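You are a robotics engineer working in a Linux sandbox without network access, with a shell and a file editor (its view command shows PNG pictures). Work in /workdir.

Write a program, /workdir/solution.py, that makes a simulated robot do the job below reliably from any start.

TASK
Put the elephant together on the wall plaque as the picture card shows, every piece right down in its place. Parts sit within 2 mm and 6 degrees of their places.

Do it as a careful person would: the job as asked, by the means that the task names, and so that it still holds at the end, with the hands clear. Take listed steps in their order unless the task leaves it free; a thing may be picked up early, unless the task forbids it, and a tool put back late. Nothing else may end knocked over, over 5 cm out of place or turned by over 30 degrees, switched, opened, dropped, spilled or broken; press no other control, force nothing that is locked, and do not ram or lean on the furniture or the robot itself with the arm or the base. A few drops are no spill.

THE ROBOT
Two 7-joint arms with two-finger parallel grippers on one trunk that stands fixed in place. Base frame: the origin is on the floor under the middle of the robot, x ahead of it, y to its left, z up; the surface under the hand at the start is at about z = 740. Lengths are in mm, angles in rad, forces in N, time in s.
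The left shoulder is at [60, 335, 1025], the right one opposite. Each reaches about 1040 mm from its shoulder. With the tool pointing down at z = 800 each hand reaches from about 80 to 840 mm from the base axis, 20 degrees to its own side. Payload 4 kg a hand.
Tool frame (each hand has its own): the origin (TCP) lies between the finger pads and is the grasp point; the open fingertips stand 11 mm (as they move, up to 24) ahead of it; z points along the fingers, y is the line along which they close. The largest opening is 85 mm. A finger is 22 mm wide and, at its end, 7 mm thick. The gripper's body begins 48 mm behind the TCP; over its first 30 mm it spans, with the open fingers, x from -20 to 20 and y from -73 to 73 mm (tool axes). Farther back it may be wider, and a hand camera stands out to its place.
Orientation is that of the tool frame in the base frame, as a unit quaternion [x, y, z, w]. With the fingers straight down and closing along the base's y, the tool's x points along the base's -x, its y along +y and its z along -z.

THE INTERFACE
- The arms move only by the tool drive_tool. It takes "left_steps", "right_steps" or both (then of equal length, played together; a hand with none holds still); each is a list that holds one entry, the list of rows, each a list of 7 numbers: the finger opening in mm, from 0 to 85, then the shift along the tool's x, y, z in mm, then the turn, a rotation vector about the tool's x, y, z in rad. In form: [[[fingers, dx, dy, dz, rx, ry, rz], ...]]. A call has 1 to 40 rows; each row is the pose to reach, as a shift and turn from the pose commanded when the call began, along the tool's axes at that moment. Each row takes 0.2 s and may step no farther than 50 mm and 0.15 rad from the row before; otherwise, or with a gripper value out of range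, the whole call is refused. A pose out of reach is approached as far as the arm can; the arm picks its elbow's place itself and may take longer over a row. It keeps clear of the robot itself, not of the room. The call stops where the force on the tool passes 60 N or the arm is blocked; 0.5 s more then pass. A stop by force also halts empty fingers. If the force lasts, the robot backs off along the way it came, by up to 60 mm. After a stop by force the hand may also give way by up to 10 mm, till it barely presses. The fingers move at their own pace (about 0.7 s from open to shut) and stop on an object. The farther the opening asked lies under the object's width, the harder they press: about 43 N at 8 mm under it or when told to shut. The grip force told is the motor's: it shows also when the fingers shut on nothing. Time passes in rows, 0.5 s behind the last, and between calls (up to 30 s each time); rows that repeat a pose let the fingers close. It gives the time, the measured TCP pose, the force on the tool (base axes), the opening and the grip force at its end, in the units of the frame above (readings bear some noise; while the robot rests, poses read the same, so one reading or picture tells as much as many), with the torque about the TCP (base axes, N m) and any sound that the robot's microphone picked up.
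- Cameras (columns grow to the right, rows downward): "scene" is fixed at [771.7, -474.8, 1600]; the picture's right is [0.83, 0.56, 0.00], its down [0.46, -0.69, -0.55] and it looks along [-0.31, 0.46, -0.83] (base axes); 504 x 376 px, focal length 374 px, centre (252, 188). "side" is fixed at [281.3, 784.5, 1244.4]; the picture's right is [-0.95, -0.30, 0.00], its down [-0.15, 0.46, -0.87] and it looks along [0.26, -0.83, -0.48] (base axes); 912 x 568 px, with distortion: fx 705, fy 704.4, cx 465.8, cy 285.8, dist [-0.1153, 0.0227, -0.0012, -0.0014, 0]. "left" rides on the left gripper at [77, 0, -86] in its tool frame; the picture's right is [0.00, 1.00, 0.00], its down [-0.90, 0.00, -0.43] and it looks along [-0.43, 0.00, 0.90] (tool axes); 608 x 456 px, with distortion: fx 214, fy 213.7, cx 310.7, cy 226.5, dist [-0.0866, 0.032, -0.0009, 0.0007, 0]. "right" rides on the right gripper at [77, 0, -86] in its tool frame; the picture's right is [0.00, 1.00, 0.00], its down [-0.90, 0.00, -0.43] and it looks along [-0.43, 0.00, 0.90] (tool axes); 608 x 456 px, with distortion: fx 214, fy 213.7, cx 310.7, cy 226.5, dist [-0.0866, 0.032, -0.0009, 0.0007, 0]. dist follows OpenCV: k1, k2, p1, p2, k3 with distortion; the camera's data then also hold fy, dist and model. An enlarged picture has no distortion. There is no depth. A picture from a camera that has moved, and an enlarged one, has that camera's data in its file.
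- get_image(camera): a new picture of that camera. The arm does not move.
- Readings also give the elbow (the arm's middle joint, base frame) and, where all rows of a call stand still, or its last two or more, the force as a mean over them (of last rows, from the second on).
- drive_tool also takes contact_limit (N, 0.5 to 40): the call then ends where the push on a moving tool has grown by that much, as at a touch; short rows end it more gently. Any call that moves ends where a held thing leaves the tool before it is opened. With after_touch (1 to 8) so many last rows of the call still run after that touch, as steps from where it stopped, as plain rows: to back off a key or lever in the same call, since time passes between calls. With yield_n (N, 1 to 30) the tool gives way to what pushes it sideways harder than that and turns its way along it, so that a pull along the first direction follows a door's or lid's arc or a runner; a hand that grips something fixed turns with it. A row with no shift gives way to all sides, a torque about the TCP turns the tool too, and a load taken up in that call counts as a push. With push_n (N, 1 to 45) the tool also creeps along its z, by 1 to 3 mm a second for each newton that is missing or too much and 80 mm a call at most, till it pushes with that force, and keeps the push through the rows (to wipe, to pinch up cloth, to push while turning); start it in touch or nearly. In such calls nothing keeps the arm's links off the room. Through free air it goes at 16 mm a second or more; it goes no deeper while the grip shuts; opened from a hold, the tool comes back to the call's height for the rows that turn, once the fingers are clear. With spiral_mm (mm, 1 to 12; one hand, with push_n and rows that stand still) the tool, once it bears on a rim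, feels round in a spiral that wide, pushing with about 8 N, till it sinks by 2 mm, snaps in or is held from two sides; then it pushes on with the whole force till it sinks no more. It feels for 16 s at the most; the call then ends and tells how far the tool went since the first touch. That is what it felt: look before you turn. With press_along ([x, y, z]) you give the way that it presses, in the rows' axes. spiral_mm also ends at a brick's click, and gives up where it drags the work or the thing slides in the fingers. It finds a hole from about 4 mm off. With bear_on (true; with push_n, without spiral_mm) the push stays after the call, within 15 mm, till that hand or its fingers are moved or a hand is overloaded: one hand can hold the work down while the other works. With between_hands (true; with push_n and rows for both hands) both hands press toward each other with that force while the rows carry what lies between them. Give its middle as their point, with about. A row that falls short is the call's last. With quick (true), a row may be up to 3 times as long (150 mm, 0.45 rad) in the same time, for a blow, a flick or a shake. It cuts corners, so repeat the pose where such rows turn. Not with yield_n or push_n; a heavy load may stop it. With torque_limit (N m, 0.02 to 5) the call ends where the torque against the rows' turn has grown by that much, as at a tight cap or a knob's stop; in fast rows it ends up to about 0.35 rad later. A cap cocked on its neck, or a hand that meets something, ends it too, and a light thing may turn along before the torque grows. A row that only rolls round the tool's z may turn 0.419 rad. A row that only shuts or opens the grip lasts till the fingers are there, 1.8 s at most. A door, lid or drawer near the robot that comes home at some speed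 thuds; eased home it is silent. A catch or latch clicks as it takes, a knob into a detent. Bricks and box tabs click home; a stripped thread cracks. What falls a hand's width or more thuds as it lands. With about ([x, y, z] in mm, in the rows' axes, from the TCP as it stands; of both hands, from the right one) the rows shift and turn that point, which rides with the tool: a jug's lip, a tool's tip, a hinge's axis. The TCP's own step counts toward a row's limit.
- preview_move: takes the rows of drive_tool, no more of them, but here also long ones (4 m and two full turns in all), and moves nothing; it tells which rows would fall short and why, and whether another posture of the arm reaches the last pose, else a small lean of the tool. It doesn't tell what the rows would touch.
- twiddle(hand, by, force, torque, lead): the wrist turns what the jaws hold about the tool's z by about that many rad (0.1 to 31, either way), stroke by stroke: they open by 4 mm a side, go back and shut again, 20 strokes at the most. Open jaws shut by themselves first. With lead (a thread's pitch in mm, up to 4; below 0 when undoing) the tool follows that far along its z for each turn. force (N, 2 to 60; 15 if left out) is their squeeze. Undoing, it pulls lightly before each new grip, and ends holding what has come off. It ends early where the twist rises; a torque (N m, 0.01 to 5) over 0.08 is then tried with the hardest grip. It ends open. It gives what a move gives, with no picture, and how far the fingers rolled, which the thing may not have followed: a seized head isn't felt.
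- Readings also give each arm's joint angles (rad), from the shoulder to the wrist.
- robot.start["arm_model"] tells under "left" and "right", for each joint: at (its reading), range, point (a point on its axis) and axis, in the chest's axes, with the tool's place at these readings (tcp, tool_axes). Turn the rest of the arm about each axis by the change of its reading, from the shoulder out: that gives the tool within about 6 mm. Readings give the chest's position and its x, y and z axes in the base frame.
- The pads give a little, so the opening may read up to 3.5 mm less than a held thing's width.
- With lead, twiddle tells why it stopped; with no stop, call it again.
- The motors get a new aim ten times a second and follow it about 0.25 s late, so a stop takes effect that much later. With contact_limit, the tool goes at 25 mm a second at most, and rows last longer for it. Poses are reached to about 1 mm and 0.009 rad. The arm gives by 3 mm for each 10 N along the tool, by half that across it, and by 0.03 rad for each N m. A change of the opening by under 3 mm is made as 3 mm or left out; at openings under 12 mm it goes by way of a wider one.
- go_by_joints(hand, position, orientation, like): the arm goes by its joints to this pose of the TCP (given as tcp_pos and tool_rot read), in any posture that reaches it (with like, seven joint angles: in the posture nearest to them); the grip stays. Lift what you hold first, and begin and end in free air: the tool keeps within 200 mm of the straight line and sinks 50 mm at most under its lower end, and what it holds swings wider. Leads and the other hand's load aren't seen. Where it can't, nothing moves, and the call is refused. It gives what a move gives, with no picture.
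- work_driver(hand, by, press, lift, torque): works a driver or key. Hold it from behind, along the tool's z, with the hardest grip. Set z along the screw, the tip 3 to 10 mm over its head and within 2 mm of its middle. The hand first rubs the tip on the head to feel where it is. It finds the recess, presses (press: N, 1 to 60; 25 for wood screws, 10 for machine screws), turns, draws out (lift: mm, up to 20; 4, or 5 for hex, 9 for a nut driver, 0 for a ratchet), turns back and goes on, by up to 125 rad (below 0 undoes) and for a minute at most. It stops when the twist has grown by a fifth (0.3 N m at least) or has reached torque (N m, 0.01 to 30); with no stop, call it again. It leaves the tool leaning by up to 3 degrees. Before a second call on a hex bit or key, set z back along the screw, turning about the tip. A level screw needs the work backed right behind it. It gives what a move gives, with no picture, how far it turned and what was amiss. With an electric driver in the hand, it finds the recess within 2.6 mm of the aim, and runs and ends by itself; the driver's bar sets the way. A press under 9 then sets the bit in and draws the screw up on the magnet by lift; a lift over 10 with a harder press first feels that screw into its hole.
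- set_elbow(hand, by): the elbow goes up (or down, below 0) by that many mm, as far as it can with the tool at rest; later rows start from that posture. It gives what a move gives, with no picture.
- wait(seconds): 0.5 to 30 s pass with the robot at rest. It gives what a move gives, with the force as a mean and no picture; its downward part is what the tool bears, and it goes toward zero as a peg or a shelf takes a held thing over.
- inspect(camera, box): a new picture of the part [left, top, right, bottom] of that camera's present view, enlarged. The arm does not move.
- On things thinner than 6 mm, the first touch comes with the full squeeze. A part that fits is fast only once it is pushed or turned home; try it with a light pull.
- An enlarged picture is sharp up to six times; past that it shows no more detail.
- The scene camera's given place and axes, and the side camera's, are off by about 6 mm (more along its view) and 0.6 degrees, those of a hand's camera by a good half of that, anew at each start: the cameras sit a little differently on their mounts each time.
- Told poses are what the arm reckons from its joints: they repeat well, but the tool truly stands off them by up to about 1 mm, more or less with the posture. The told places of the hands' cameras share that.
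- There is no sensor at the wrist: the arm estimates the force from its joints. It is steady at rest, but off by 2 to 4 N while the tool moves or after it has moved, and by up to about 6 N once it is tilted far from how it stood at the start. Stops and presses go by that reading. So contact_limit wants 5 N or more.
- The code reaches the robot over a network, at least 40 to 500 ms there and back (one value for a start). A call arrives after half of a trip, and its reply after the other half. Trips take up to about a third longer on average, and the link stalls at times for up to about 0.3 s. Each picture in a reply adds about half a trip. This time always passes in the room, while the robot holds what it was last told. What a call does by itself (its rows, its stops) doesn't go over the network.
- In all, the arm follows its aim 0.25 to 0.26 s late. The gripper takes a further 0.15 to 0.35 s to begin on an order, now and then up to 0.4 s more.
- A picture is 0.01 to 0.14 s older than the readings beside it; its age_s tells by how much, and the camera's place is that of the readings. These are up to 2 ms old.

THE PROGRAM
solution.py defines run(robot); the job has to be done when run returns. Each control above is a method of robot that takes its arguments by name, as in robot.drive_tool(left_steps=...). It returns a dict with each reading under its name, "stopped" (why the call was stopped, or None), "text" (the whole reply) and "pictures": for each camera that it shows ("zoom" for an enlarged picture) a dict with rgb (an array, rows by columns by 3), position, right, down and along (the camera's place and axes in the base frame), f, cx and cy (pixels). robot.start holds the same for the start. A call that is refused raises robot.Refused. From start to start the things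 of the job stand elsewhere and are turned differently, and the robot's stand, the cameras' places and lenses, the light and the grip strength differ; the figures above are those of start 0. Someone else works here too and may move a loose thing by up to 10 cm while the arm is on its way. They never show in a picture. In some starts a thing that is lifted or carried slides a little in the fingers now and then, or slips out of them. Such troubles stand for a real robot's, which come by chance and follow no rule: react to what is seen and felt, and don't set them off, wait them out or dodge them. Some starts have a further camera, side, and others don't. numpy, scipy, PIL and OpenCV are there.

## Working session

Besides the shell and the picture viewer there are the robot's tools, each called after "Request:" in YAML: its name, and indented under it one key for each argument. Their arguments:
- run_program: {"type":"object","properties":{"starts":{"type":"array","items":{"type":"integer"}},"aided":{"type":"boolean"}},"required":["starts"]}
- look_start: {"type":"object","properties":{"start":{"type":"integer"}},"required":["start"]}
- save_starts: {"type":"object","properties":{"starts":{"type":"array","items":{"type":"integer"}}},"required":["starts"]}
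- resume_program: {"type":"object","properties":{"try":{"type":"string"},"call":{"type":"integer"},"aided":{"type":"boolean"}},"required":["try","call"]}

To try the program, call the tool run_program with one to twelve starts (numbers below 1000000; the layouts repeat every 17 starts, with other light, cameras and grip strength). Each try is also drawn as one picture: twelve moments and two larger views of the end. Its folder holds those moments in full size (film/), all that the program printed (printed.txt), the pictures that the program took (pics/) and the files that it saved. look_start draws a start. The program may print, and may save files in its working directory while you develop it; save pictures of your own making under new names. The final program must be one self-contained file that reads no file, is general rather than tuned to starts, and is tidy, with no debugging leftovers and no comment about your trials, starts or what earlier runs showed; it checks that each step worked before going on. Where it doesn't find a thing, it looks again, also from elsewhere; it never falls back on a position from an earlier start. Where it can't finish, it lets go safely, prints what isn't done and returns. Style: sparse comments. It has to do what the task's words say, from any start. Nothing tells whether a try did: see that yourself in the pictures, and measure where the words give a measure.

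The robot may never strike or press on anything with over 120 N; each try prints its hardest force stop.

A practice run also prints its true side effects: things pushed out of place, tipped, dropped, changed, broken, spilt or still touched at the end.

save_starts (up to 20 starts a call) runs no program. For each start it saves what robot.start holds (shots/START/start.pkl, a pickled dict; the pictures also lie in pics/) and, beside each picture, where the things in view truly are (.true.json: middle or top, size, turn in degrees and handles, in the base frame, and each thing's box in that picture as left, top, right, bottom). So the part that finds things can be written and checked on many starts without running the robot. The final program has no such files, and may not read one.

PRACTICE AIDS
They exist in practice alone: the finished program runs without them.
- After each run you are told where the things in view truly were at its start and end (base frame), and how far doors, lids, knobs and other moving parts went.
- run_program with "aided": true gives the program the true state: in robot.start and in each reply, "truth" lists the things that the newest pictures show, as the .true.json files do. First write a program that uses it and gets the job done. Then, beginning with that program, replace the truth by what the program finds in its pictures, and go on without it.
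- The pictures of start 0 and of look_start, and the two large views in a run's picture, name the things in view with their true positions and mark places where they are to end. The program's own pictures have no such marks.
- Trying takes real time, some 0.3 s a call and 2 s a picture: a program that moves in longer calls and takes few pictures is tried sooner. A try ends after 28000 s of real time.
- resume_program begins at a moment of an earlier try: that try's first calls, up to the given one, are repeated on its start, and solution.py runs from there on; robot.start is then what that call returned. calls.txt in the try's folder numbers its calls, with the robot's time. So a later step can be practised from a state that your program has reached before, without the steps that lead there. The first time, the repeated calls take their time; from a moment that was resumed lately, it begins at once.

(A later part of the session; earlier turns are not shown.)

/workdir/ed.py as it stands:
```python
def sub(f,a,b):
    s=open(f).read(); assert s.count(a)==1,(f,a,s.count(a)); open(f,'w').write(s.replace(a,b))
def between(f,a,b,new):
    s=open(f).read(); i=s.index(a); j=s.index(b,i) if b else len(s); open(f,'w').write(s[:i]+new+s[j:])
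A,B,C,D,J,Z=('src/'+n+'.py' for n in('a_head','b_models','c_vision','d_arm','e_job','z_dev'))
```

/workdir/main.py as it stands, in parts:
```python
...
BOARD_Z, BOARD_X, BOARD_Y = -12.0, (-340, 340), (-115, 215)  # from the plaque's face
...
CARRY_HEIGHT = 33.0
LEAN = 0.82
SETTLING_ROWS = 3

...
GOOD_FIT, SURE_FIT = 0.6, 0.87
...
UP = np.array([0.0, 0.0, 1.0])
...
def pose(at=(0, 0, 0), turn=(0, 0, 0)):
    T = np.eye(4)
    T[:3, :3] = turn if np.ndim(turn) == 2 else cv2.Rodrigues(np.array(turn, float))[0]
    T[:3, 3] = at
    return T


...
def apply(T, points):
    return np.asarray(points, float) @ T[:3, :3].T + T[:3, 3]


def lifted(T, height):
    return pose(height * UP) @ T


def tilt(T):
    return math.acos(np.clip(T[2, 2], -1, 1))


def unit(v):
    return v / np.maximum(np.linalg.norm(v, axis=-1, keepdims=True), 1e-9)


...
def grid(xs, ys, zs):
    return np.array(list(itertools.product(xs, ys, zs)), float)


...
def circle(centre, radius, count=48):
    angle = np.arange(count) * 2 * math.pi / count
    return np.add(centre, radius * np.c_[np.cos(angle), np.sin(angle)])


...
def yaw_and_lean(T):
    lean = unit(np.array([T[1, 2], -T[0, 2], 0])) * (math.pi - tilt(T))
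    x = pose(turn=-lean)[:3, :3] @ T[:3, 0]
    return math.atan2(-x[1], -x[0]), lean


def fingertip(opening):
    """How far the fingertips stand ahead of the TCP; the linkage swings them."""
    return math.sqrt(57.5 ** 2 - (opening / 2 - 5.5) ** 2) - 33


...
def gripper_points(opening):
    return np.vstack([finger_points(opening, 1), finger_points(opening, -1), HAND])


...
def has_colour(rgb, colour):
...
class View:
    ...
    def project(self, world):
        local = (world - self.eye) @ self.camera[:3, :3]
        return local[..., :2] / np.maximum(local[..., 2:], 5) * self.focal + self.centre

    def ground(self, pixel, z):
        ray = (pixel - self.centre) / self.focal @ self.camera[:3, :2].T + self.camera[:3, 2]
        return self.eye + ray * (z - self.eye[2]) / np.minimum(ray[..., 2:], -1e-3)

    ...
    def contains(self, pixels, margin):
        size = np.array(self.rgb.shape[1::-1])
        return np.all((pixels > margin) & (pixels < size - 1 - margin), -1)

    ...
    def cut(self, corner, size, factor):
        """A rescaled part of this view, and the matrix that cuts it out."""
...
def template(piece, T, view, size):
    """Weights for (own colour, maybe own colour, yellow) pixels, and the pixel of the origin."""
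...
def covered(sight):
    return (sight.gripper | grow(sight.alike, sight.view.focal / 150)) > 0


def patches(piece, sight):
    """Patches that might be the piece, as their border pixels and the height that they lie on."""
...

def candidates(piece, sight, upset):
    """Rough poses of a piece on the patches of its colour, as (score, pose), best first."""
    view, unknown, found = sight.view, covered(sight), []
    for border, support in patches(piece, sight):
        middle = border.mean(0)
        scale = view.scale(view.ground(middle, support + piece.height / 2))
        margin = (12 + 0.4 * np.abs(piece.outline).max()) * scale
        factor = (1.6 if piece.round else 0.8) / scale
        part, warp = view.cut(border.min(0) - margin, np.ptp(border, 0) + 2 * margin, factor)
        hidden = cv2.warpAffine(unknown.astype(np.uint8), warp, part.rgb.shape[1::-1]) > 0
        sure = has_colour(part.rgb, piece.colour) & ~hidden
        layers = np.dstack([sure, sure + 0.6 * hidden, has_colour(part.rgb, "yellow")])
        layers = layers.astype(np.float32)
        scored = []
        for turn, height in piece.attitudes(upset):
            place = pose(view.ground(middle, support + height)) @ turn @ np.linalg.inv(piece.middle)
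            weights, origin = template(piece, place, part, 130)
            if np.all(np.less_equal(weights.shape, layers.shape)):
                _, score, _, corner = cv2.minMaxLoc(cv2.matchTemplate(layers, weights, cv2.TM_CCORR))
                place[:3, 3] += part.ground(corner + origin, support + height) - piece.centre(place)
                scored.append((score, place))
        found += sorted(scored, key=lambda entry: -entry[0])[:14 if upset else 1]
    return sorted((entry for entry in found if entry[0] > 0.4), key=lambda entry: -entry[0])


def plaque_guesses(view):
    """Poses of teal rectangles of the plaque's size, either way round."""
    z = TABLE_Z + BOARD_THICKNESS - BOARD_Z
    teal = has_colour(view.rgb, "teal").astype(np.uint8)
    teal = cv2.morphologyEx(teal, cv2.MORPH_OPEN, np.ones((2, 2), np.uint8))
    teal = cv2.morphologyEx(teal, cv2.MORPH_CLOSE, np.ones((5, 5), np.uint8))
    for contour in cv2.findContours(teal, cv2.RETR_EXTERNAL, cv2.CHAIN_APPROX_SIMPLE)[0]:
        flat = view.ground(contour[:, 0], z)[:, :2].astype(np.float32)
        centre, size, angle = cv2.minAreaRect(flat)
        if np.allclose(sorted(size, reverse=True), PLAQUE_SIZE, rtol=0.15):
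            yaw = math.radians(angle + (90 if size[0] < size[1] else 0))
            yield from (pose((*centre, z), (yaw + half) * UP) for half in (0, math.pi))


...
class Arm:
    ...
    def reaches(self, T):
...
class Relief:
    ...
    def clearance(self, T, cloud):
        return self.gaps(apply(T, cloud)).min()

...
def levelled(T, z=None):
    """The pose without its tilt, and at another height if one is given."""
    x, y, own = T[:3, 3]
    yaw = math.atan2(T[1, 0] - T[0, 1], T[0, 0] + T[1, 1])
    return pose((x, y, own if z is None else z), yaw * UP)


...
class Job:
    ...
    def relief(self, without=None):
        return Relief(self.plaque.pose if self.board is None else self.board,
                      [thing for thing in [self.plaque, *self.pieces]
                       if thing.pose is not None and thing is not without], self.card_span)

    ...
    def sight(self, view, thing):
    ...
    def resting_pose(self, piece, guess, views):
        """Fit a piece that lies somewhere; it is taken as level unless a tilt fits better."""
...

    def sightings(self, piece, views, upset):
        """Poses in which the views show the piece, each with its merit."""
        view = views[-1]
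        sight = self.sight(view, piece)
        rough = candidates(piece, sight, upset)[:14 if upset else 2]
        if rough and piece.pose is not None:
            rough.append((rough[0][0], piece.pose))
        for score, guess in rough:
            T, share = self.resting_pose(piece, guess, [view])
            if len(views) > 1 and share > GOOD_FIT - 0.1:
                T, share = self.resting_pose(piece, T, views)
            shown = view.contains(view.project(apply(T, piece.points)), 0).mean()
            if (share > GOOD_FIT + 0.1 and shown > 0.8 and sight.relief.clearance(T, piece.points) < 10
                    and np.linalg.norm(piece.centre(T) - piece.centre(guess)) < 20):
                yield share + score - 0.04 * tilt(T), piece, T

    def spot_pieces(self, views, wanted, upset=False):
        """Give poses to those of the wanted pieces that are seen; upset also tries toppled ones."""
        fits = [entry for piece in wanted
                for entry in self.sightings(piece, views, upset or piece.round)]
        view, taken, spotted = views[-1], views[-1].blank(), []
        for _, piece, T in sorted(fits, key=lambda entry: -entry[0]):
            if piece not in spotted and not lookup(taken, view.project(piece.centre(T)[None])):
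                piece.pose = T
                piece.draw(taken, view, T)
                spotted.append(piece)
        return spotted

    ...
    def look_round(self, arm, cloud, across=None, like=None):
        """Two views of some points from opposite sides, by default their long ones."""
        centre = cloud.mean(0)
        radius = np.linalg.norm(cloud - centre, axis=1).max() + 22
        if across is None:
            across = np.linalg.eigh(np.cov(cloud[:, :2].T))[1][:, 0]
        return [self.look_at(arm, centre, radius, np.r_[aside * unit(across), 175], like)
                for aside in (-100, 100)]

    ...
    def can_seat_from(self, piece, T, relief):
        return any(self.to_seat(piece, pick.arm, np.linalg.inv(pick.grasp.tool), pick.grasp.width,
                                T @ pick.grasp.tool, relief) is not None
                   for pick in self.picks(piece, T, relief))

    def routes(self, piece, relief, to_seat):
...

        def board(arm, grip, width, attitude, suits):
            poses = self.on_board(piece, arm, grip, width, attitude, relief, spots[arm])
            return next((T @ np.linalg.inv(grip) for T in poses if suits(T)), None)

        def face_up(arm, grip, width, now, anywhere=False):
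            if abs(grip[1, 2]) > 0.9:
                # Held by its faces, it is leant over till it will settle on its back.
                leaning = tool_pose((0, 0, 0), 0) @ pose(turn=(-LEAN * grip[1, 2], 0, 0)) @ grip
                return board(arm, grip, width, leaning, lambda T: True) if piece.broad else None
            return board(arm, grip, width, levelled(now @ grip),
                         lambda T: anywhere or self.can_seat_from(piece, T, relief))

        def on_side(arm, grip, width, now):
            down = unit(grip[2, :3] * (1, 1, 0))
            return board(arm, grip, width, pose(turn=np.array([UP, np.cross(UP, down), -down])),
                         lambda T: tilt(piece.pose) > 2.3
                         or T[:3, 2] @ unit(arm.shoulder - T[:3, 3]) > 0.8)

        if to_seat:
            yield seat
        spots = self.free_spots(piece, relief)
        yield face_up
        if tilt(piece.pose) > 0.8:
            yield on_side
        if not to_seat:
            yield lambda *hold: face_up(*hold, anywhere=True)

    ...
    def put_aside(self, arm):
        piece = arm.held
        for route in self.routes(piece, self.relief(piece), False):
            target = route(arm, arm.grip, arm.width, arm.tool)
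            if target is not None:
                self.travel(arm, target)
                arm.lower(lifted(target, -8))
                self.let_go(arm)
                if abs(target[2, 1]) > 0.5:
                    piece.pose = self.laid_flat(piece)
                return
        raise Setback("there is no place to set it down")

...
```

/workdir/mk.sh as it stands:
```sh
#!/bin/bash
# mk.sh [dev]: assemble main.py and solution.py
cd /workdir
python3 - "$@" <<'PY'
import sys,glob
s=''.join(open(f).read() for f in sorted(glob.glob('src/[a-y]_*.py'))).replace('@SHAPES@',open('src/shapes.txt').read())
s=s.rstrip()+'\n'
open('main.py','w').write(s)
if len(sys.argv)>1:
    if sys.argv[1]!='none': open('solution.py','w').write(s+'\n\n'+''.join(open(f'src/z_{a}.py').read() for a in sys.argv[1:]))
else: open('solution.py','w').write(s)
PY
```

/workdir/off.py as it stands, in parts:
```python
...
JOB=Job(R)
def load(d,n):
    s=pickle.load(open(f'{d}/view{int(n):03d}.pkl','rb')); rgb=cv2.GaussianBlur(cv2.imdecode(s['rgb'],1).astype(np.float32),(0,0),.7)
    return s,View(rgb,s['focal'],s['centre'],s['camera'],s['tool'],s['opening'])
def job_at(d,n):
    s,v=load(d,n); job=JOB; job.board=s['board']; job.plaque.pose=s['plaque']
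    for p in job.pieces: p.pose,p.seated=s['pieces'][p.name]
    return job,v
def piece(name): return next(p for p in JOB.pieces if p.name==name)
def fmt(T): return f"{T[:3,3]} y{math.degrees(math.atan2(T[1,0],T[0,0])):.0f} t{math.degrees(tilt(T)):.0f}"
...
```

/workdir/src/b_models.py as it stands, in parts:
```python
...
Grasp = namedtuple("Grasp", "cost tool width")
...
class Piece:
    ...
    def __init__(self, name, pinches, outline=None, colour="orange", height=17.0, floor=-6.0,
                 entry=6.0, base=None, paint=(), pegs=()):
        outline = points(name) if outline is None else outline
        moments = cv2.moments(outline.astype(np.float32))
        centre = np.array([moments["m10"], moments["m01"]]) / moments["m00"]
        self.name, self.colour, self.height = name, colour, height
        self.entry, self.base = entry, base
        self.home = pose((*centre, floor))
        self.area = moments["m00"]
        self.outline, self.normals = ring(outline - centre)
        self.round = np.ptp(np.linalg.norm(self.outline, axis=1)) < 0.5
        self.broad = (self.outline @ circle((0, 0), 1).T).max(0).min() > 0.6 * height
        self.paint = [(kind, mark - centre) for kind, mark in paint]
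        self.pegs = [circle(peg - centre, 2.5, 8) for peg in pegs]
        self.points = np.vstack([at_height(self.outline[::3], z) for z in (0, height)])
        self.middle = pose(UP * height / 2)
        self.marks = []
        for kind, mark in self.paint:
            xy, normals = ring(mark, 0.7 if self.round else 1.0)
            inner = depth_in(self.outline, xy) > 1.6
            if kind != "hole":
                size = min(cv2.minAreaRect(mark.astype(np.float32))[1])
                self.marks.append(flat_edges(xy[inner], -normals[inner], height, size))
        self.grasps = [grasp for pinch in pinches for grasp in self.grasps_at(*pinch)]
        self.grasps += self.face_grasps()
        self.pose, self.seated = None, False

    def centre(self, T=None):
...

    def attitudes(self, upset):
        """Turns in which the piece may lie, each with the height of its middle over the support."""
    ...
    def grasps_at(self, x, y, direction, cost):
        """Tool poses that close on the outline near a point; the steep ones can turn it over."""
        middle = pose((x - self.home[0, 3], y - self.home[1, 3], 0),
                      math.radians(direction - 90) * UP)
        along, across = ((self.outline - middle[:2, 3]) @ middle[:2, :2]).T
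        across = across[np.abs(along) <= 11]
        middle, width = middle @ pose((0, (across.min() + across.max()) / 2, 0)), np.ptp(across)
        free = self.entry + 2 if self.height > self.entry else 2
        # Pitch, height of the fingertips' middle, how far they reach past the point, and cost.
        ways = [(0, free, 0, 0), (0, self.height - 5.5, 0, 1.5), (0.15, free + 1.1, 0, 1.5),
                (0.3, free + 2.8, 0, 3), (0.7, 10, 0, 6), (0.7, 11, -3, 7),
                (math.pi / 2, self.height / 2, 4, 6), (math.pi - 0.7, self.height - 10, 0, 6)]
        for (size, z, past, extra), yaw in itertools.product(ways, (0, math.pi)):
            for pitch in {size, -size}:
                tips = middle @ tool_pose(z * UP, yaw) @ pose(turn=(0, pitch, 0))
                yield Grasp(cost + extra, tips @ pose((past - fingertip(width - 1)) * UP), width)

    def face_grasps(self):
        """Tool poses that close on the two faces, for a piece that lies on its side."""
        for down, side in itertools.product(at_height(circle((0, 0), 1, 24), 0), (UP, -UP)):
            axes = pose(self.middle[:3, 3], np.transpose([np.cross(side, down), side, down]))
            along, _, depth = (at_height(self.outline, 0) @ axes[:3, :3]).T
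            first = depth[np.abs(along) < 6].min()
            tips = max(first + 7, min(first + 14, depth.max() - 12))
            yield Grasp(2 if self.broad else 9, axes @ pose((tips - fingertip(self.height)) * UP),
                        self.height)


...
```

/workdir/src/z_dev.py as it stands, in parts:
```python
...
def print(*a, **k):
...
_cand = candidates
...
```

```bash
cd /workdir && rm -rf src_bak3 && cp -r src src_bak3 && cat > e12.py <<'EOF'
exec(open('ed.py').read())
between(C,'def candidates(piece, sight, upset):','def plaque_guesses','''def colour_layers(piece, sight, cloud):
    """A small view of some points, and its layers for the templates."""
    pixels, scale = sight.view.project(cloud), sight.view.scale(cloud.mean(0))
    margin = (12 + 0.4 * np.abs(piece.outline).max()) * scale
    part, warp = sight.view.cut(pixels.min(0) - margin, np.ptp(pixels, 0) + 2 * margin,
                                (1.6 if piece.round else 0.8) / scale)
    hidden = cv2.warpAffine(covered(sight).astype(np.uint8), warp, part.rgb.shape[1::-1],
                            borderValue=1) > 0
    sure = has_colour(part.rgb, piece.colour) & ~hidden
    layers = np.dstack([sure, sure + 0.6 * hidden, has_colour(part.rgb, "yellow")])
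    return part, layers.astype(np.float32)


def best_match(piece, T, part, layers):
    """The score and the middle of the piece where it matches best, if it is shifted from T."""
    weights, origin = template(piece, T, part, 130)
    if np.any(np.greater(weights.shape, layers.shape)):
        return np.r_[0, piece.centre(T)]
    _, score, _, corner = cv2.minMaxLoc(cv2.matchTemplate(layers, weights, cv2.TM_CCORR))
    return np.r_[score, part.ground(corner + origin, piece.centre(T)[2])]


def candidates(piece, sights, upset):
    """Rough poses of a piece on the patches of its colour, as (score, pose), best first."""
    view, found = sights[-1].view, []
    for border, support in patches(piece, sights[-1]):
        cloud = view.ground(border, support + piece.height / 2)
        parts = [colour_layers(piece, sight, cloud) for sight in sights]
        scored = []
        for turn, height in piece.attitudes(upset):
            attitude = turn @ np.linalg.inv(piece.middle)
            place = pose(view.ground(border.mean(0), support + height)) @ attitude
            score, *middle = np.mean([best_match(piece, place, *part) for part in parts], 0)
            scored.append((score, pose(middle) @ attitude))
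        found += sorted(scored, key=lambda entry: -entry[0])[:14 if upset else 1]
    return sorted((entry for entry in found if entry[0] > 0.4), key=lambda entry: -entry[0])


''')
between(J,'    def sightings(self','    def spot_pieces','''    def sightings(self, piece, views, upset):
        """Poses in which the views show the piece, each with its merit."""
        sights = [self.sight(view, piece) for view in views]
        rough = candidates(piece, sights, upset)[:14 if upset else 2]
        if rough and piece.pose is not None:
            rough.append((rough[0][0], piece.pose))
        for score, guess in rough:
            T, share = self.resting_pose(piece, guess, views)
            shown = views[-1].contains(views[-1].project(apply(T, piece.points)), 0).mean()
            if (share > GOOD_FIT + 0.1 and shown > 0.8
                    and sights[0].relief.clearance(T, piece.points) < 10
                    and np.linalg.norm(piece.centre(T) - piece.centre(guess)) < 20):
                yield share + score - 0.04 * tilt(T), piece, T

''')
sub(J,"radius = np.linalg.norm(cloud - centre, axis=1).max() + 22","radius = np.linalg.norm(cloud - centre, axis=1).max() + 35")
sub(Z,"def candidates(piece, sight, upset):\n    r = _cand(piece, sight, upset)","def candidates(piece, sights, upset):\n    r = _cand(piece, sights, upset)")
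EOF
python3 e12.py && ./mk.sh none && cat > t11.py <<'EOF'
exec(open('off.py').read())
for d,n,name in(('runs/013_start15',97,'hind leg'),('runs/013_start15',124,'hind leg'),('runs/013_start15',141,'hind leg'),('runs/013_start14',29,'tail')):
    job,v=job_at(d,n+1); p=piece(name); p.pose=None; vs=[load(d,n)[1],v]; t=time.time()
    r=[]
    for sc,g in candidates(p,[job.sight(x,p) for x in vs],True)[:14]:
        T,s=job.resting_pose(p,g,vs); r.append((sc,s,T,g))
    print(d,n,f'{time.time()-t:.1f}s',[(round(e[0],2),round(e[1],2),round(math.degrees(tilt(e[3])))) for e in r]); print('   best',fmt(max(r,key=lambda e:e[0]+e[1])[2]))
EOF
python3 t11.py
```

```text
runs/013_start15 97 6.4s [(np.float64(0.81), np.float64(0.31), 180), (np.float64(0.8), np.float64(0.18), 180), (np.float64(0.8), np.float64(0.26), 180), (np.float64(0.79), np.float64(0.29), 180), (np.float64(0.78), np.float64(0.86), 90), (np.float64(0.78), np.float64(0.86), 90), (np.float64(0.76), np.float64(0.32), 90), (np.float64(0.76), np.float64(0.72), 115), (np.float64(0.76), np.float64(0.86), 90), (np.float64(0.75), np.float64(0.86), 115), (np.float64(0.75), np.float64(0.27), 115), (np.float64(0.75), np.float64(0.61), 115), (np.float64(0.74), np.float64(0.33), 115), (np.float64(0.74), np.float64(0.3), 180)]
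   best [ 585.  -102.1  763.1] y-176 t90
runs/013_start15 124 11.6s [(np.float64(0.82), np.float64(0.37), 180), (np.float64(0.81), np.float64(0.2), 180), (np.float64(0.81), np.float64(0.21), 180), (np.float64(0.8), np.float64(0.31), 180), (np.float64(0.78), np.float64(0.54), 90), (np.float64(0.77), np.float64(0.95), 90), (np.float64(0.75), np.float64(0.17), 90), (np.float64(0.75), np.float64(0.54), 90), (np.float64(0.75), np.float64(0.56), 115), (np.float64(0.74), np.float64(0.59), 115), (np.float64(0.74), np.float64(0.19), 115), (np.float64(0.74), np.float64(0.31), 115), (np.float64(0.74), np.float64(0.57), 115), (np.float64(0.74), np.float64(0.54), 115)]
   best [ 584.6 -102.3  762.7] y-177 t90
runs/013_start15 141 6.9s [(np.float64(0.82), np.float64(0.36), 180), (np.float64(0.81), np.float64(0.23), 180), (np.float64(0.8), np.float64(0.14), 180), (np.float64(0.8), np.float64(0.34), 180), (np.float64(0.78), np.float64(0.93), 90), (np.float64(0.77), np.float64(0.93), 90), (np.float64(0.77), np.float64(0.61), 115), (np.float64(0.77), np.float64(0.18), 90), (np.float64(0.76), np.float64(0.66), 115), (np.float64(0.75), np.float64(0.45), 115), (np.float64(0.75), np.float64(0.56), 90), (np.float64(0.75), np.float64(0.25), 115), (np.float64(0.75), np.float64(0.56), 115), (np.float64(0.75), np.float64(0.18), 115)]
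   best [ 584.4 -101.5  762.7] y-176 t90
runs/013_start14 29 6.8s [(np.float64(0.8), np.float64(0.4), 90), (np.float64(0.79), np.float64(0.45), 90), (np.float64(0.79), np.float64(0.23), 115), (np.float64(0.79), np.float64(0.54), 90), (np.float64(0.79), np.float64(0.59), 66), (np.float64(0.78), np.float64(0.52), 115), (np.float64(0.78), np.float64(0.52), 90), (np.float64(0.78), np.float64(0.4), 66), (np.float64(0.78), np.float64(0.61), 90), (np.float64(0.78), np.float64(0.59), 90), (np.float64(0.77), np.float64(0.67), 90), (np.float64(0.77), np.float64(0.61), 40), (np.float64(0.77), np.float64(0.3), 66), (np.float64(0.77), np.float64(0.58), 115)]
   best [703.   61.3 756.3] y-97 t90
```

```bash
cd /workdir && ./mk.sh dev drop && cat summ.py brief.py
```

```text
import os,sys,re,glob,numpy as np
for d in sys.argv[1:]:
    L=open(d+('/log.txt' if os.path.exists(d+'/log.txt') else '/printed.txt')).read().split('\n'); print('==',d)
    out=[]; dz=''; low=[]
    for l in L:
        m=re.match(r'  c(\d+) t\S+ (\w+) (\w+)<insert .* miss \[(.*?)\]',l)
        if m and m.group(3) in('lower','press'):
            v=np.array(m.group(4).split(),float); dz+=f" {m.group(3)[0]}{v[2]-(3 if m.group(3)=='lower' else 0):.1f}"; hand=m.group(2)[0]
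        m=re.match(r'   fit(\d+) (\w+) (.*?) pics .* share (\S+)',l)
        if m: last=m.group(4); lastn=m.group(1)
        m=re.match(r' seat_in (.*?) seated (\w+) rel \[(.*?)\] \[(.*?)\]',l)
        if m:
            v=np.array(m.group(3).split(),float); r=np.array(m.group(4).split(),float)
            out.append(f"{m.group(1)[:6]}({hand}{dz}|{last}|{np.hypot(*v[:2]):.1f},{r[2]:.1f}){'' if m.group(2)=='True' else ' NO fit'+lastn}"); dz=''
        if l and not l.startswith(' '): out.append(f'\n  [{lastn}] '+l+'\n')
    print(' '.join(out))
import sys,re
# brief.py dir pattern [before] [nth...]: condensed lines ahead of the nth line matching pattern
d,pat=sys.argv[1:3]; n=int(sys.argv[3]) if len(sys.argv)>3 else 14; which=[int(a) for a in sys.argv[4:]] or [0]
out=[]; pend=None
for l in open(d+'/log.txt').read().split('\n'):
    if l.startswith('   fit'): pend=re.sub(r' d \[.*','',l); continue
    if l.startswith('   cand') or (l.startswith(' spot_pieces') and '[' not in l): pend=None if l.startswith(' spot') else pend; continue
    if pend and not l.startswith(' spot'): out.append(pend)
    pend=None
    if l.startswith('  c') and re.search(r'move<(travel|rise)',l) and 'stopped' not in l: continue
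    if l.startswith('   pic'): continue
    if l.startswith(' spot'): l=' spot '+'; '.join(x for x in l[13:].split('; ') if '[' in x)
    l=l.replace('every row is in reach','ok').replace(' hand would fall short:','').replace('(1 is at the shoulder)','')
    if not out or out[-1]!=l: out.append(l)
idx=[i for i,l in enumerate(out) if re.search(pat,l)]
for w in which:
    if w<len(idx): print('\n'.join(l[:175] for l in out[max(0,idx[w]-n):idx[w]+1])); print('-----')
```

Request:
run_program:
  starts: [9,8,14,15]
  aided: true

```text
start 9: the program ran to its end; ended at 1328 s after 629 calls; force stops 0; side effects: none; picture: runs/014_start9/film.png
truly, at the start (base frame, mm): body piece middle [522.0, 291.0, 762.0], turned 103.0 degrees; head piece middle [510.0, -169.0, 762.0], turned -176.0 degrees; trunk piece middle [517.0, -264.0, 756.0], turned 112.0 degrees; front leg piece middle [597.0, 375.0, 756.0], turned 26.0 degrees; hind leg piece middle [615.0, -146.0, 756.0], turned 50.0 degrees; tail piece middle [626.0, 223.0, 756.0], turned -125.0 degrees; ear piece middle [739.0, 307.0, 753.0], turned -6.0 degrees; saddle cloth piece middle [659.0, -291.0, 753.0], turned -135.0 degrees; mirror boss middle [653.0, -211.0, 757.0], turned 111.0 degrees; wall plaque middle [590.0, 40.0, 754.0], turned -90.0 degrees; cream project board middle [640.0, 40.0, 744.0], turned -90.0 degrees
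truly, at the end (base frame, mm): body piece middle [606.0, 19.0, 768.0], turned -90.0 degrees; head piece middle [619.0, 89.0, 768.0], turned -90.0 degrees; trunk piece middle [619.0, 130.0, 762.0], turned -89.0 degrees; front leg piece middle [552.0, 51.0, 762.0], turned -90.0 degrees; hind leg piece middle [552.0, -21.0, 762.0], turned -90.0 degrees; tail piece middle [590.0, 224.0, 759.0], turned 60.0 degrees; ear piece middle [616.0, 73.0, 776.0], turned -90.0 degrees; saddle cloth piece middle [609.0, 16.0, 776.0], turned -90.0 degrees; mirror boss middle [603.0, 16.0, 780.0], turned 104.0 degrees
DROPPED tail [626. 220. 801.]
DROPPED trunk [ 525. -266.  801.]
GO 68
tail: it slipped out of the fingers; looking again
tail: it slipped out of the fingers; looking again
trunk: it slipped out of the fingers; looking again
trunk: it slipped out of the fingers; looking again
trunk: it slipped out of the fingers; looking again
mirror boss: it slipped out of the fingers; looking again
Not in place: tail
calls 629 pics 196 cpu 309.324582324

start 8: the program ran to its end; ended at 780 s after 440 calls; force stops 0; side effects: none; picture: runs/014_start8/film.png
truly, at the start (base frame, mm): body piece middle [501.0, 242.0, 762.0], turned -27.0 degrees; head piece middle [530.0, -150.0, 762.0], turned -140.0 degrees; trunk piece middle [551.0, -301.0, 756.0], turned -153.0 degrees; front leg piece middle [610.0, 336.0, 756.0], turned -10.0 degrees; hind leg piece middle [640.0, -156.0, 756.0], turned 100.0 degrees; tail piece middle [640.0, 243.0, 756.0], turned -57.0 degrees; ear piece middle [739.0, 256.0, 753.0], turned -73.0 degrees; saddle cloth piece middle [715.0, -249.0, 753.0], turned -75.0 degrees; mirror boss middle [451.0, -146.0, 750.0],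 turned 85.0 degrees; wall plaque middle [590.0, 40.0, 754.0], turned -90.0 degrees; cream project board middle [640.0, 40.0, 744.0], turned -90.0 degrees
truly, at the end (base frame, mm): body piece middle [606.0, 19.0, 768.0], turned -90.0 degrees; head piece middle [619.0, 90.0, 768.0], turned -90.0 degrees; trunk piece middle [619.0, 130.0, 762.0], turned -90.0 degrees; front leg piece middle [552.0, 51.0, 762.0], turned -90.0 degrees; hind leg piece middle [552.0, -21.0, 762.0], turned -90.0 degrees; tail piece middle [609.0, 225.0, 759.0], turned 60.0 degrees; ear piece middle [615.0, 73.0, 776.0], turned -90.0 degrees; saddle cloth piece middle [609.0, 15.0, 776.0], turned -90.0 degrees; mirror boss middle [603.0, 15.0, 780.0], turned 123.0 degrees
DROPPED tail [642. 241. 801.]
GO 53
Not in place: tail
calls 440 pics 138 cpu 102.27078737

start 14: the program ran to its end; ended at 727 s after 424 calls; force stops 0; side effects: none; picture: runs/014_start14/film.png
truly, at the start (base frame, mm): body piece middle [536.0, 257.0, 762.0], turned -70.0 degrees; head piece middle [530.0, -150.0, 762.0], turned -140.0 degrees; trunk piece middle [470.0, -283.0, 756.0], turned 82.0 degrees; front leg piece middle [610.0, 336.0, 756.0], turned -10.0 degrees; hind leg piece middle [615.0, -146.0, 756.0], turned 50.0 degrees; tail piece middle [712.0, 165.0, 756.0], turned -5.0 degrees; ear piece middle [750.0, 272.0, 753.0], turned 152.0 degrees; saddle cloth piece middle [663.0, -252.0, 753.0], turned 49.0 degrees; mirror boss middle [781.0, -180.0, 757.0], turned -127.0 degrees; wall plaque middle [590.0, 40.0, 754.0], turned -90.0 degrees; cream project board middle [640.0, 40.0, 744.0], turned -90.0 degrees
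truly, at the end (base frame, mm): body piece middle [606.0, 20.0, 768.0], turned -90.0 degrees; head piece middle [619.0, 89.0, 768.0], turned -90.0 degrees; trunk piece middle [619.0, 130.0, 762.0], turned -90.0 degrees; front leg piece middle [552.0, 51.0, 762.0], turned -90.0 degrees; hind leg piece middle [551.0, -21.0, 762.0], turned -90.0 degrees; tail piece middle [633.0, 225.0, 759.0], turned 58.0 degrees; ear piece middle [616.0, 73.0, 776.0], turned -91.0 degrees; saddle cloth piece middle [609.0, 16.0, 776.0], turned -90.0 degrees; mirror boss middle [604.0, 16.0, 780.0], turned -127.0 degrees
DROPPED tail [714. 166. 801.]
DROPPED hind leg [573.  18. 759.]
GO 69
tail: it slipped out of the fingers; looking again
tail: it is not where it was; looking again
tail: it is not where it was; looking again
body: it slipped out of the fingers; looking again
Not in place: tail
calls 424 pics 139 cpu 104.360746953

start 15: the program ran to its end; ended at 1160 s after 603 calls; force stops 0; side effects: none; picture: runs/014_start15/film.png
truly, at the start (base frame, mm): body piece middle [586.0, 257.0, 762.0], turned -70.0 degrees; head piece middle [536.0, -172.0, 762.0], turned -139.0 degrees; trunk piece middle [568.0, -296.0, 756.0], turned -80.0 degrees; front leg piece middle [661.0, 372.0, 756.0], turned -159.0 degrees; hind leg piece middle [632.0, -138.0, 756.0], turned -17.0 degrees; tail piece middle [737.0, 210.0, 756.0], turned -7.0 degrees; ear piece middle [797.0, 319.0, 753.0], turned 125.0 degrees; saddle cloth piece middle [684.0, -236.0, 753.0], turned -55.0 degrees; mirror boss middle [793.0, -270.0, 757.0], turned 176.0 degrees; wall plaque middle [640.0, 40.0, 754.0], turned -90.0 degrees; cream project board middle [690.0, 40.0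, 744.0], turned -90.0 degrees
truly, at the end (base frame, mm): body piece middle [656.0, 19.0, 768.0], turned -90.0 degrees; head piece middle [669.0, 89.0, 768.0], turned -90.0 degrees; trunk piece middle [669.0, 130.0, 762.0], turned -90.0 degrees; front leg piece middle [602.0, 51.0, 762.0], turned -90.0 degrees; hind leg piece middle [602.0, -21.0, 762.0], turned -90.0 degrees; tail piece middle [680.0, 224.0, 759.0], turned 60.0 degrees; ear piece middle [666.0, 72.0, 776.0], turned -90.0 degrees; saddle cloth piece middle [660.0, 15.0, 776.0], turned -91.0 degrees; mirror boss middle [654.0, 15.0, 780.0], turned 176.0 degrees
DROPPED tail [741. 211. 802.]
DROPPED front leg [601.  99. 761.]
GO 67
hind leg: it is not where it was; looking again
hind leg: it slipped out of the fingers; looking again
hind leg: it slipped out of the fingers; looking again
hind leg: it slipped out of the fingers; looking again
Not in place: tail
calls 603 pics 184 cpu 170.355568596
```

```bash
cd /workdir && grep -E "^ (plan|spot_pieces tail)|preview" runs/014_start8/log.txt | sed -n 1,40p | cut -c1-200; cat tplan.py
```

```text
 plan tail left cost 1.6 gcost 0 w 13.6 open 36 pitch 0 target [611. 224. 780.] cpu 0.1
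 plan tail left cost 1.6 gcost 0 w 13.6 open 36 pitch 0 target [611. 224. 780.] cpu 0.1
   preview every row is in reach
   preview every row is in reach
 spot_pieces tail: [626.2 207.9 756.2] yaw -143.9 tilt 90.0 cpu 5.5
 plan tail left cost 10.6 gcost 9 w 17.0 open 39 pitch 90 target [609. 225. 778.] cpu 0.0
 spot_pieces tail: [626.5 208.  756.3] yaw -143.9 tilt 90.0 cpu 6.9
 plan tail left cost 10.6 gcost 9 w 17.0 open 39 pitch 90 target [609. 225. 778.] cpu 0.0
   preview every row is in reach
 plan tail left cost 10.5 gcost 9 w 17.0 open 39 pitch 90 target [609. 225. 778.] cpu 0.0
 spot_pieces tail: [616.9 221.1 756.2] yaw 59.8 tilt 90.0 cpu 7.1
 plan tail left cost 10.5 gcost 9 w 17.0 open 39 pitch 90 target [609. 225. 778.] cpu 0.0
   preview every row is in reach
 plan tail left cost 10.6 gcost 9 w 17.0 open 39 pitch 90 target [609. 225. 778.] cpu 0.0
 spot_pieces tail: [616.5 220.4 756.1] yaw 60.2 tilt 90.0 cpu 7.0
 plan tail left cost 10.5 gcost 9 w 17.0 open 39 pitch 90 target [609. 225. 778.] cpu 0.0
   preview every row is in reach
 plan tail left cost 10.6 gcost 9 w 17.0 open 39 pitch 90 target [609. 225. 778.] cpu 0.0
 spot_pieces tail: [616.2 220.2 756. ] yaw 59.7 tilt 90.0 cpu 6.9
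 plan tail left cost 10.5 gcost 9 w 17.0 open 39 pitch 90 target [609. 225. 778.] cpu 0.0
   preview every row is in reach
 plan tail left cost 10.5 gcost 9 w 17.0 open 39 pitch 90 target [609. 225. 778.] cpu 0.0
 spot_pieces tail: [616.5 220.4 756.2] yaw 59.8 tilt 90.0 cpu 7.0
 plan tail left cost 10.5 gcost 9 w 17.0 open 39 pitch 90 target [609. 225. 778.] cpu 0.0
   preview every row is in reach
 plan tail left cost 10.5 gcost 9 w 17.0 open 39 pitch 90 target [609. 225. 778.] cpu 0.0
 spot_pieces tail: [616.5 221.1 756.1] yaw 59.9 tilt 90.0 cpu 7.2
 plan tail left cost 10.5 gcost 9 w 17.0 open 39 pitch 90 target [609. 225. 778.] cpu 0.0
   preview every row is in reach
 plan tail left cost 10.6 gcost 9 w 17.0 open 39 pitch 90 target [609. 225. 778.] cpu 0.0
 spot_pieces tail: [616.4 220.8 755.9] yaw 60.0 tilt 90.0 cpu 7.6
 plan tail left cost 10.5 gcost 9 w 17.0 open 39 pitch 90 target [609. 225. 778.] cpu 0.0
   preview every row is in reach
 plan trunk right cost 2.9 gcost 1.5 w 16.4 open 38 pitch 9 target [623. 143. 787.] cpu 0.0
 plan trunk right cost 2.9 gcost 1.5 w 16.4 open 38 pitch 9 target [623. 143. 787.] cpu 0.0
   preview every row is in reach
 plan head right cost 1.3 gcost 0 w 54.3 open 76 pitch 0 target [619.  89. 782.] cpu 0.1
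 plan head right cost 1.3 gcost 0 w 54.3 open 76 pitch 0 target [619.  89. 782.] cpu 0.1
   preview every row is in reach
 plan body left cost 1.2 gcost 0 w 58.5 open 80 pitch 0 target [606.  17. 781.] cpu 0.0
import sys,pickle,time
exec(open('main.py').read())
np.set_printoptions(suppress=True,precision=1,linewidth=200)
class R: start=pickle.load(open('shots/12/start.pkl','rb'))
s=pickle.load(open(sys.argv[1] if len(sys.argv)>1 else 'runs/012_start12/view015.pkl','rb'))
job=Job(R); job.board=s['board']; job.plaque.pose=s['plaque']
for p in job.pieces: p.pose,p.seated=s['pieces'][p.name]
rng=np.random.default_rng(0)
def sides(p):
    h=(p.outline@circle((0,0),1,90).T).max(0)
    from scipy.ndimage import minimum_filter1d
    return circle((0,0),1,90)[h==minimum_filter1d(h,7,mode='wrap')]
for p in job.pieces:
    keep=p.pose; res={}
    for kind in ('side','over'):
        n=0; t=time.process_time(); ks=[]
        for k in range(8):
            if kind=='side':
                d=np.r_[sides(p)[rng.integers(len(sides(p)))],0] if not p.round else np.array([0,1.,0]); A=pose(turn=np.array([UP,np.cross(UP,d),-d]))
            else: A=pose(turn=(math.pi,0,0))
            T=turned(A,rng.uniform(0,6.3)); at=np.r_[keep[:2,3],job.board[2,3]+BOARD_Z]
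            T[:3,3]+=at-np.r_[p.centre(T)[:2],apply(T,p.points)[:,2].min()]
            p.pose=T; pick,target=job.plan(p,set())
            if pick is None: ks.append(f'none{len(job.picks(p,T,job.relief(p)))}')
            else: ks.append(f"{'F' if abs(pick.grasp.tool[2,1])>.9 else 'P'}{round(math.degrees(tilt(target@np.linalg.inv(pick.grasp.tool))))}")
        print(p.name,kind,*ks,f'{(time.process_time()-t)/8:.1f}s')
    p.pose=keep
```

```bash
cd /workdir && grep -n "spot_pieces tail: \[616.5 220.4 756.1" -B40 runs/014_start8/log.txt | grep " pic[0-9]" | tail -2; cat > t12.py <<'EOF'
exec(open('off.py').read())
d='runs/014_start8'
for n in range(20,60):
    s,v=load(d,n)
    T=s['pieces']['tail'][0]
    if T is not None and not s['held'] and abs(T[0,3]-616.5)<1 and tilt(T)>1: break
job,v=job_at(d,n); p=piece('tail'); print(n,fmt(p.pose),p.pose[:3,:3].round(2)); rel=job.relief(p)
c=apply(p.pose,p.points); print(c.min(0),c.max(0), job.board[2,3]+BOARD_Z)
for g in p.grasps:
    tool=p.pose@g.tool
    if g.width>30 and tool[2,2]<-0.55:
        print(f"w{g.width:.1f} cost{g.cost} z{tool[2,2]:.2f} y{tool[2,1]:.2f} reach",[a.reaches(lifted(tool,45)) for a in job.arms],'clear',[round(rel.clearance(tool,gripper_points(o)),1) for o in (g.width-1,g.width+4,g.width+8)])
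import matplotlib; matplotlib.use('Agg'); import matplotlib.pyplot as plt
plt.figure(figsize=(6,6)); plt.plot(*(p.outline+p.home[:2,3]).T); plt.axis('equal'); plt.grid(); plt.savefig('v/ov.png')
EOF
python3 t12.py
```

```text
477-   pic30 left f 512 eye [526. 275. 935.] call 105
25 [616.7 221.8 756. ] y60 t90 [[ 0.1 -0.5 -0.9]
 [ 0.2 -0.8  0.5]
 [-1.  -0.3 -0. ]]
[585.8 193.7 747.5] [632.8 258.5 765.5] 747.3380068034478
w65.5 cost9 z-0.64 y0.14 reach [np.False_, False] clear [np.float64(-0.8), np.float64(-0.3), np.float64(0.3)]
w65.5 cost9 z-0.64 y-0.14 reach [np.False_, False] clear [np.float64(-17.4), np.float64(-17.4), np.float64(-17.4)]
w65.5 cost10 z-0.64 y0.14 reach [np.False_, False] clear [np.float64(1.1), np.float64(1.7), np.float64(2.2)]
w65.5 cost10 z-0.64 y-0.14 reach [np.False_, False] clear [np.float64(-15.5), np.float64(-15.5), np.float64(-15.5)]
w65.5 cost9 z-0.99 y0.14 reach [True, False] clear [np.float64(3.6), np.float64(4.6), np.float64(5.6)]
w65.5 cost9 z-0.99 y-0.14 reach [False, False] clear [np.float64(3.6), np.float64(4.6), np.float64(5.6)]
w65.5 cost9 z-0.64 y0.14 reach [False, False] clear [np.float64(-8.7), np.float64(-8.7), np.float64(-8.7)]
w65.5 cost9 z-0.64 y-0.14 reach [False, False] clear [np.float64(-0.8), np.float64(-0.2), np.float64(0.3)]
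w65.5 cost9.5 z-0.64 y0.14 reach [np.False_, False] clear [np.float64(-3.9), np.float64(-3.4), np.float64(-2.9)]
w65.5 cost9.5 z-0.64 y-0.14 reach [np.False_, False] clear [np.float64(-20.6), np.float64(-20.6), np.float64(-20.6)]
w65.5 cost10.5 z-0.64 y0.14 reach [np.False_, False] clear [np.float64(-2.0), np.float64(-1.5), np.float64(-0.9)]
w65.5 cost10.5 z-0.64 y-0.14 reach [np.False_, False] clear [np.float64(-18.7), np.float64(-18.7), np.float64(-18.7)]
w65.5 cost9.5 z-0.99 y0.14 reach [True, False] clear [np.float64(0.4), np.float64(1.5), np.float64(2.4)]
w65.5 cost9.5 z-0.99 y-0.14 reach [False, False] clear [np.float64(0.4), np.float64(1.5), np.float64(2.4)]
w65.5 cost9.5 z-0.64 y0.14 reach [False, False] clear [np.float64(-11.8), np.float64(-11.8), np.float64(-11.8)]
w65.5 cost9.5 z-0.64 y-0.14 reach [False, False] clear [np.float64(-3.9), np.float64(-3.4), np.float64(-2.8)]
w65.5 cost10 z-0.64 y0.14 reach [np.False_, False] clear [np.float64(-7.0), np.float64(-6.5), np.float64(-6.0)]
w65.5 cost10 z-0.64 y-0.14 reach [np.False_, False] clear [np.float64(-23.7), np.float64(-23.7), np.float64(-23.7)]
w65.5 cost11 z-0.64 y0.14 reach [np.False_, False] clear [np.float64(-5.1), np.float64(-4.6), np.float64(-4.1)]
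w65.5 cost11 z-0.64 y-0.14 reach [np.False_, False] clear [np.float64(-21.8), np.float64(-21.8), np.float64(-21.8)]
w65.5 cost10 z-0.99 y0.14 reach [True, False] clear [np.float64(-2.7), np.float64(-1.6), np.float64(-0.7)]
w65.5 cost10 z-0.99 y-0.14 reach [False, False] clear [np.float64(-2.7), np.float64(-1.6), np.float64(-0.7)]
w65.5 cost10 z-0.64 y0.14 reach [False, False] clear [np.float64(-15.0), np.float64(-15.0), np.float64(-15.0)]
w65.5 cost10 z-0.64 y-0.14 reach [False, False] clear [np.float64(-7.0), np.float64(-6.5), np.float64(-6.0)]Traceback (most recent call last):
  File "/workdir/t12.py", line 13, in <module>
    import matplotlib; matplotlib.use('Agg'); import matplotlib.pyplot as plt
    ^^^^^^^^^^^^^^^^^
ModuleNotFoundError: No module named 'matplotlib'
```

```bash
cd /workdir && grep -E "^ plan mirror" runs/014_start8/log.txt | cut -c1-200; cat > e13.py <<'EOF'
exec(open('ed.py').read())
sub(A,"LEAN = 0.82\n","ROLL, PITCH = 0.82, 0.98  # how far the hand can lean close over the board\n")
sub(B,"        self.broad = (self.outline @ circle((0, 0), 1).T).max(0).min() > 0.6 * height\n",
"        self.tipping = math.atan2((self.outline @ circle((0, 0), 1).T).max(0).min(), height / 2)\n")
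sub(B,"(math.pi / 2, self.height / 2, 4, 6)","(math.pi / 2, self.height / 2, 4, 9)")
sub(B,"""            yield Grasp(2 if self.broad else 9, axes @ pose((tips - fingertip(self.height)) * UP),
                        self.height)""","""            yield Grasp(2, axes @ pose((tips - fingertip(self.height)) * UP), self.height)""")
between(J,"        def face_up(arm","        if to_seat:",'''        def face_up(arm, grip, width, now, anywhere=False):
            level = levelled(now @ grip)
            lean = yaw_and_lean(level @ np.linalg.inv(grip))[1]
            rest = np.linalg.norm(lean) - (ROLL if abs(grip[1, 2]) > 0.5 else PITCH)
            if rest < 0:
                return board(arm, grip, width, level,
                             lambda T: anywhere or self.can_seat_from(piece, T, relief))
            if rest < piece.tipping - 0.1:
                # It is leant over so far that it will settle on its back.
                return board(arm, grip, width, pose(turn=-rest * unit(lean)) @ level)
            return None

        def on_side(arm, grip, width, now):
            down = unit(grip[2, :3] * (1, 1, 0))
            return board(arm, grip, width, pose(turn=np.array([UP, np.cross(UP, down), -down])))

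''')
sub(J,"def board(arm, grip, width, attitude, suits):","def board(arm, grip, width, attitude, suits=lambda T: True):")
sub(J,"                if abs(target[2, 1]) > 0.5:\n                    piece.pose","                if tilt(piece.pose) < piece.tipping:\n                    piece.pose")
EOF
python3 e13.py && ./mk.sh none && python3 - <<'EOF'
exec(open('/workdir/off.py').read())
print([(p.name,round(math.degrees(p.tipping))) for p in JOB.pieces])
EOF
python3 tplan.py
```

```text
 plan mirror boss right cost 10.1 gcost 9 w 19.0 open 41 pitch 90 target [ 511. -155.  784.] cpu 0.0
 plan mirror boss right cost 7.2 gcost 6 w 20.0 open 42 pitch 90 target [ 511. -155.  778.] cpu 0.0
 plan mirror boss right cost 7.2 gcost 6 w 20.0 open 42 pitch 90 target [ 511. -155.  778.] cpu 0.0
 plan mirror boss left cost 9.8 gcost 6 w 20.0 open 42 pitch 40 target [541. 216. 776.] cpu 0.1
 plan mirror boss left cost 9.9 gcost 6 w 20.0 open 42 pitch 40 target [541. 216. 776.] cpu 0.1
 plan mirror boss right cost 7.2 gcost 6 w 20.0 open 42 pitch 90 target [ 511. -155.  778.] cpu 0.0
 plan mirror boss left cost 10.0 gcost 6 w 20.0 open 42 pitch 40 target [541. 216. 776.] cpu 0.1
 plan mirror boss left cost 10.0 gcost 6 w 20.0 open 42 pitch 40 target [541. 216. 776.] cpu 0.1
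 plan mirror boss left cost 1.2 gcost 0 w 20.0 open 42 pitch 0 target [604.  15. 807.] cpu 0.1
 plan mirror boss left cost 1.2 gcost 0 w 20.0 open 42 pitch 0 target [604.  15. 807.] cpu 0.1
[('tail', 45), ('trunk', 62), ('head', 72), ('body', 73), ('front leg', 56), ('hind leg', 59), ('ear', 71), ('saddle cloth', 79), ('mirror boss', 46)]
tail side P34 P34 P34 P34 P34 P34 P34 P34 0.0s
tail over P90 P90 P90 P90 P90 P90 P90 P90 0.0s
trunk side F43 F43 F43 F43 F43 F43 F43 F43 0.0s
trunk over P90 P90 P90 none0 P90 P90 P90 none0 0.0s
head side F43 F43 F43 F43 F43 F43 F43 F43 0.0s
head over P90 P90 P90 P90 P90 P90 P90 P90 0.0s
body side F43 F43 F43 F43 F43 F43 F43 F43 0.0s
body over P90 P90 P90 none0 P90 P90 P90 P90 0.0s
front leg side F43 F43 F43 F43 F43 F43 F43 F43 0.0s
front leg over P90 P90 P90 P90 P90 P90 P90 P90 0.0s
hind leg side F43 F43 F43 F43 F43 F43 F43 F43 0.0s
hind leg over P90 P90 P90 P90 P90 P90 P90 P90 0.0s
ear side F43 none0 F43 F43 F43 F43 F43 F43 0.0s
ear over P90 P90 P90 P90 P90 P90 P90 P90 0.0s
saddle cloth side F43 F43 F43 F43 F43 F43 F43 F43 0.0s
saddle cloth over P90 P90 P90 P90 P90 P90 P90 P90 0.0s
mirror boss side P34 P34 F90 P34 P34 P0 P34 P34 0.0s
mirror boss over P90 P90 P90 P90 P90 P90 P90 P90 0.0s
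```

```bash
cd /workdir && ./mk.sh dev drop
```

```text
(no output)
```

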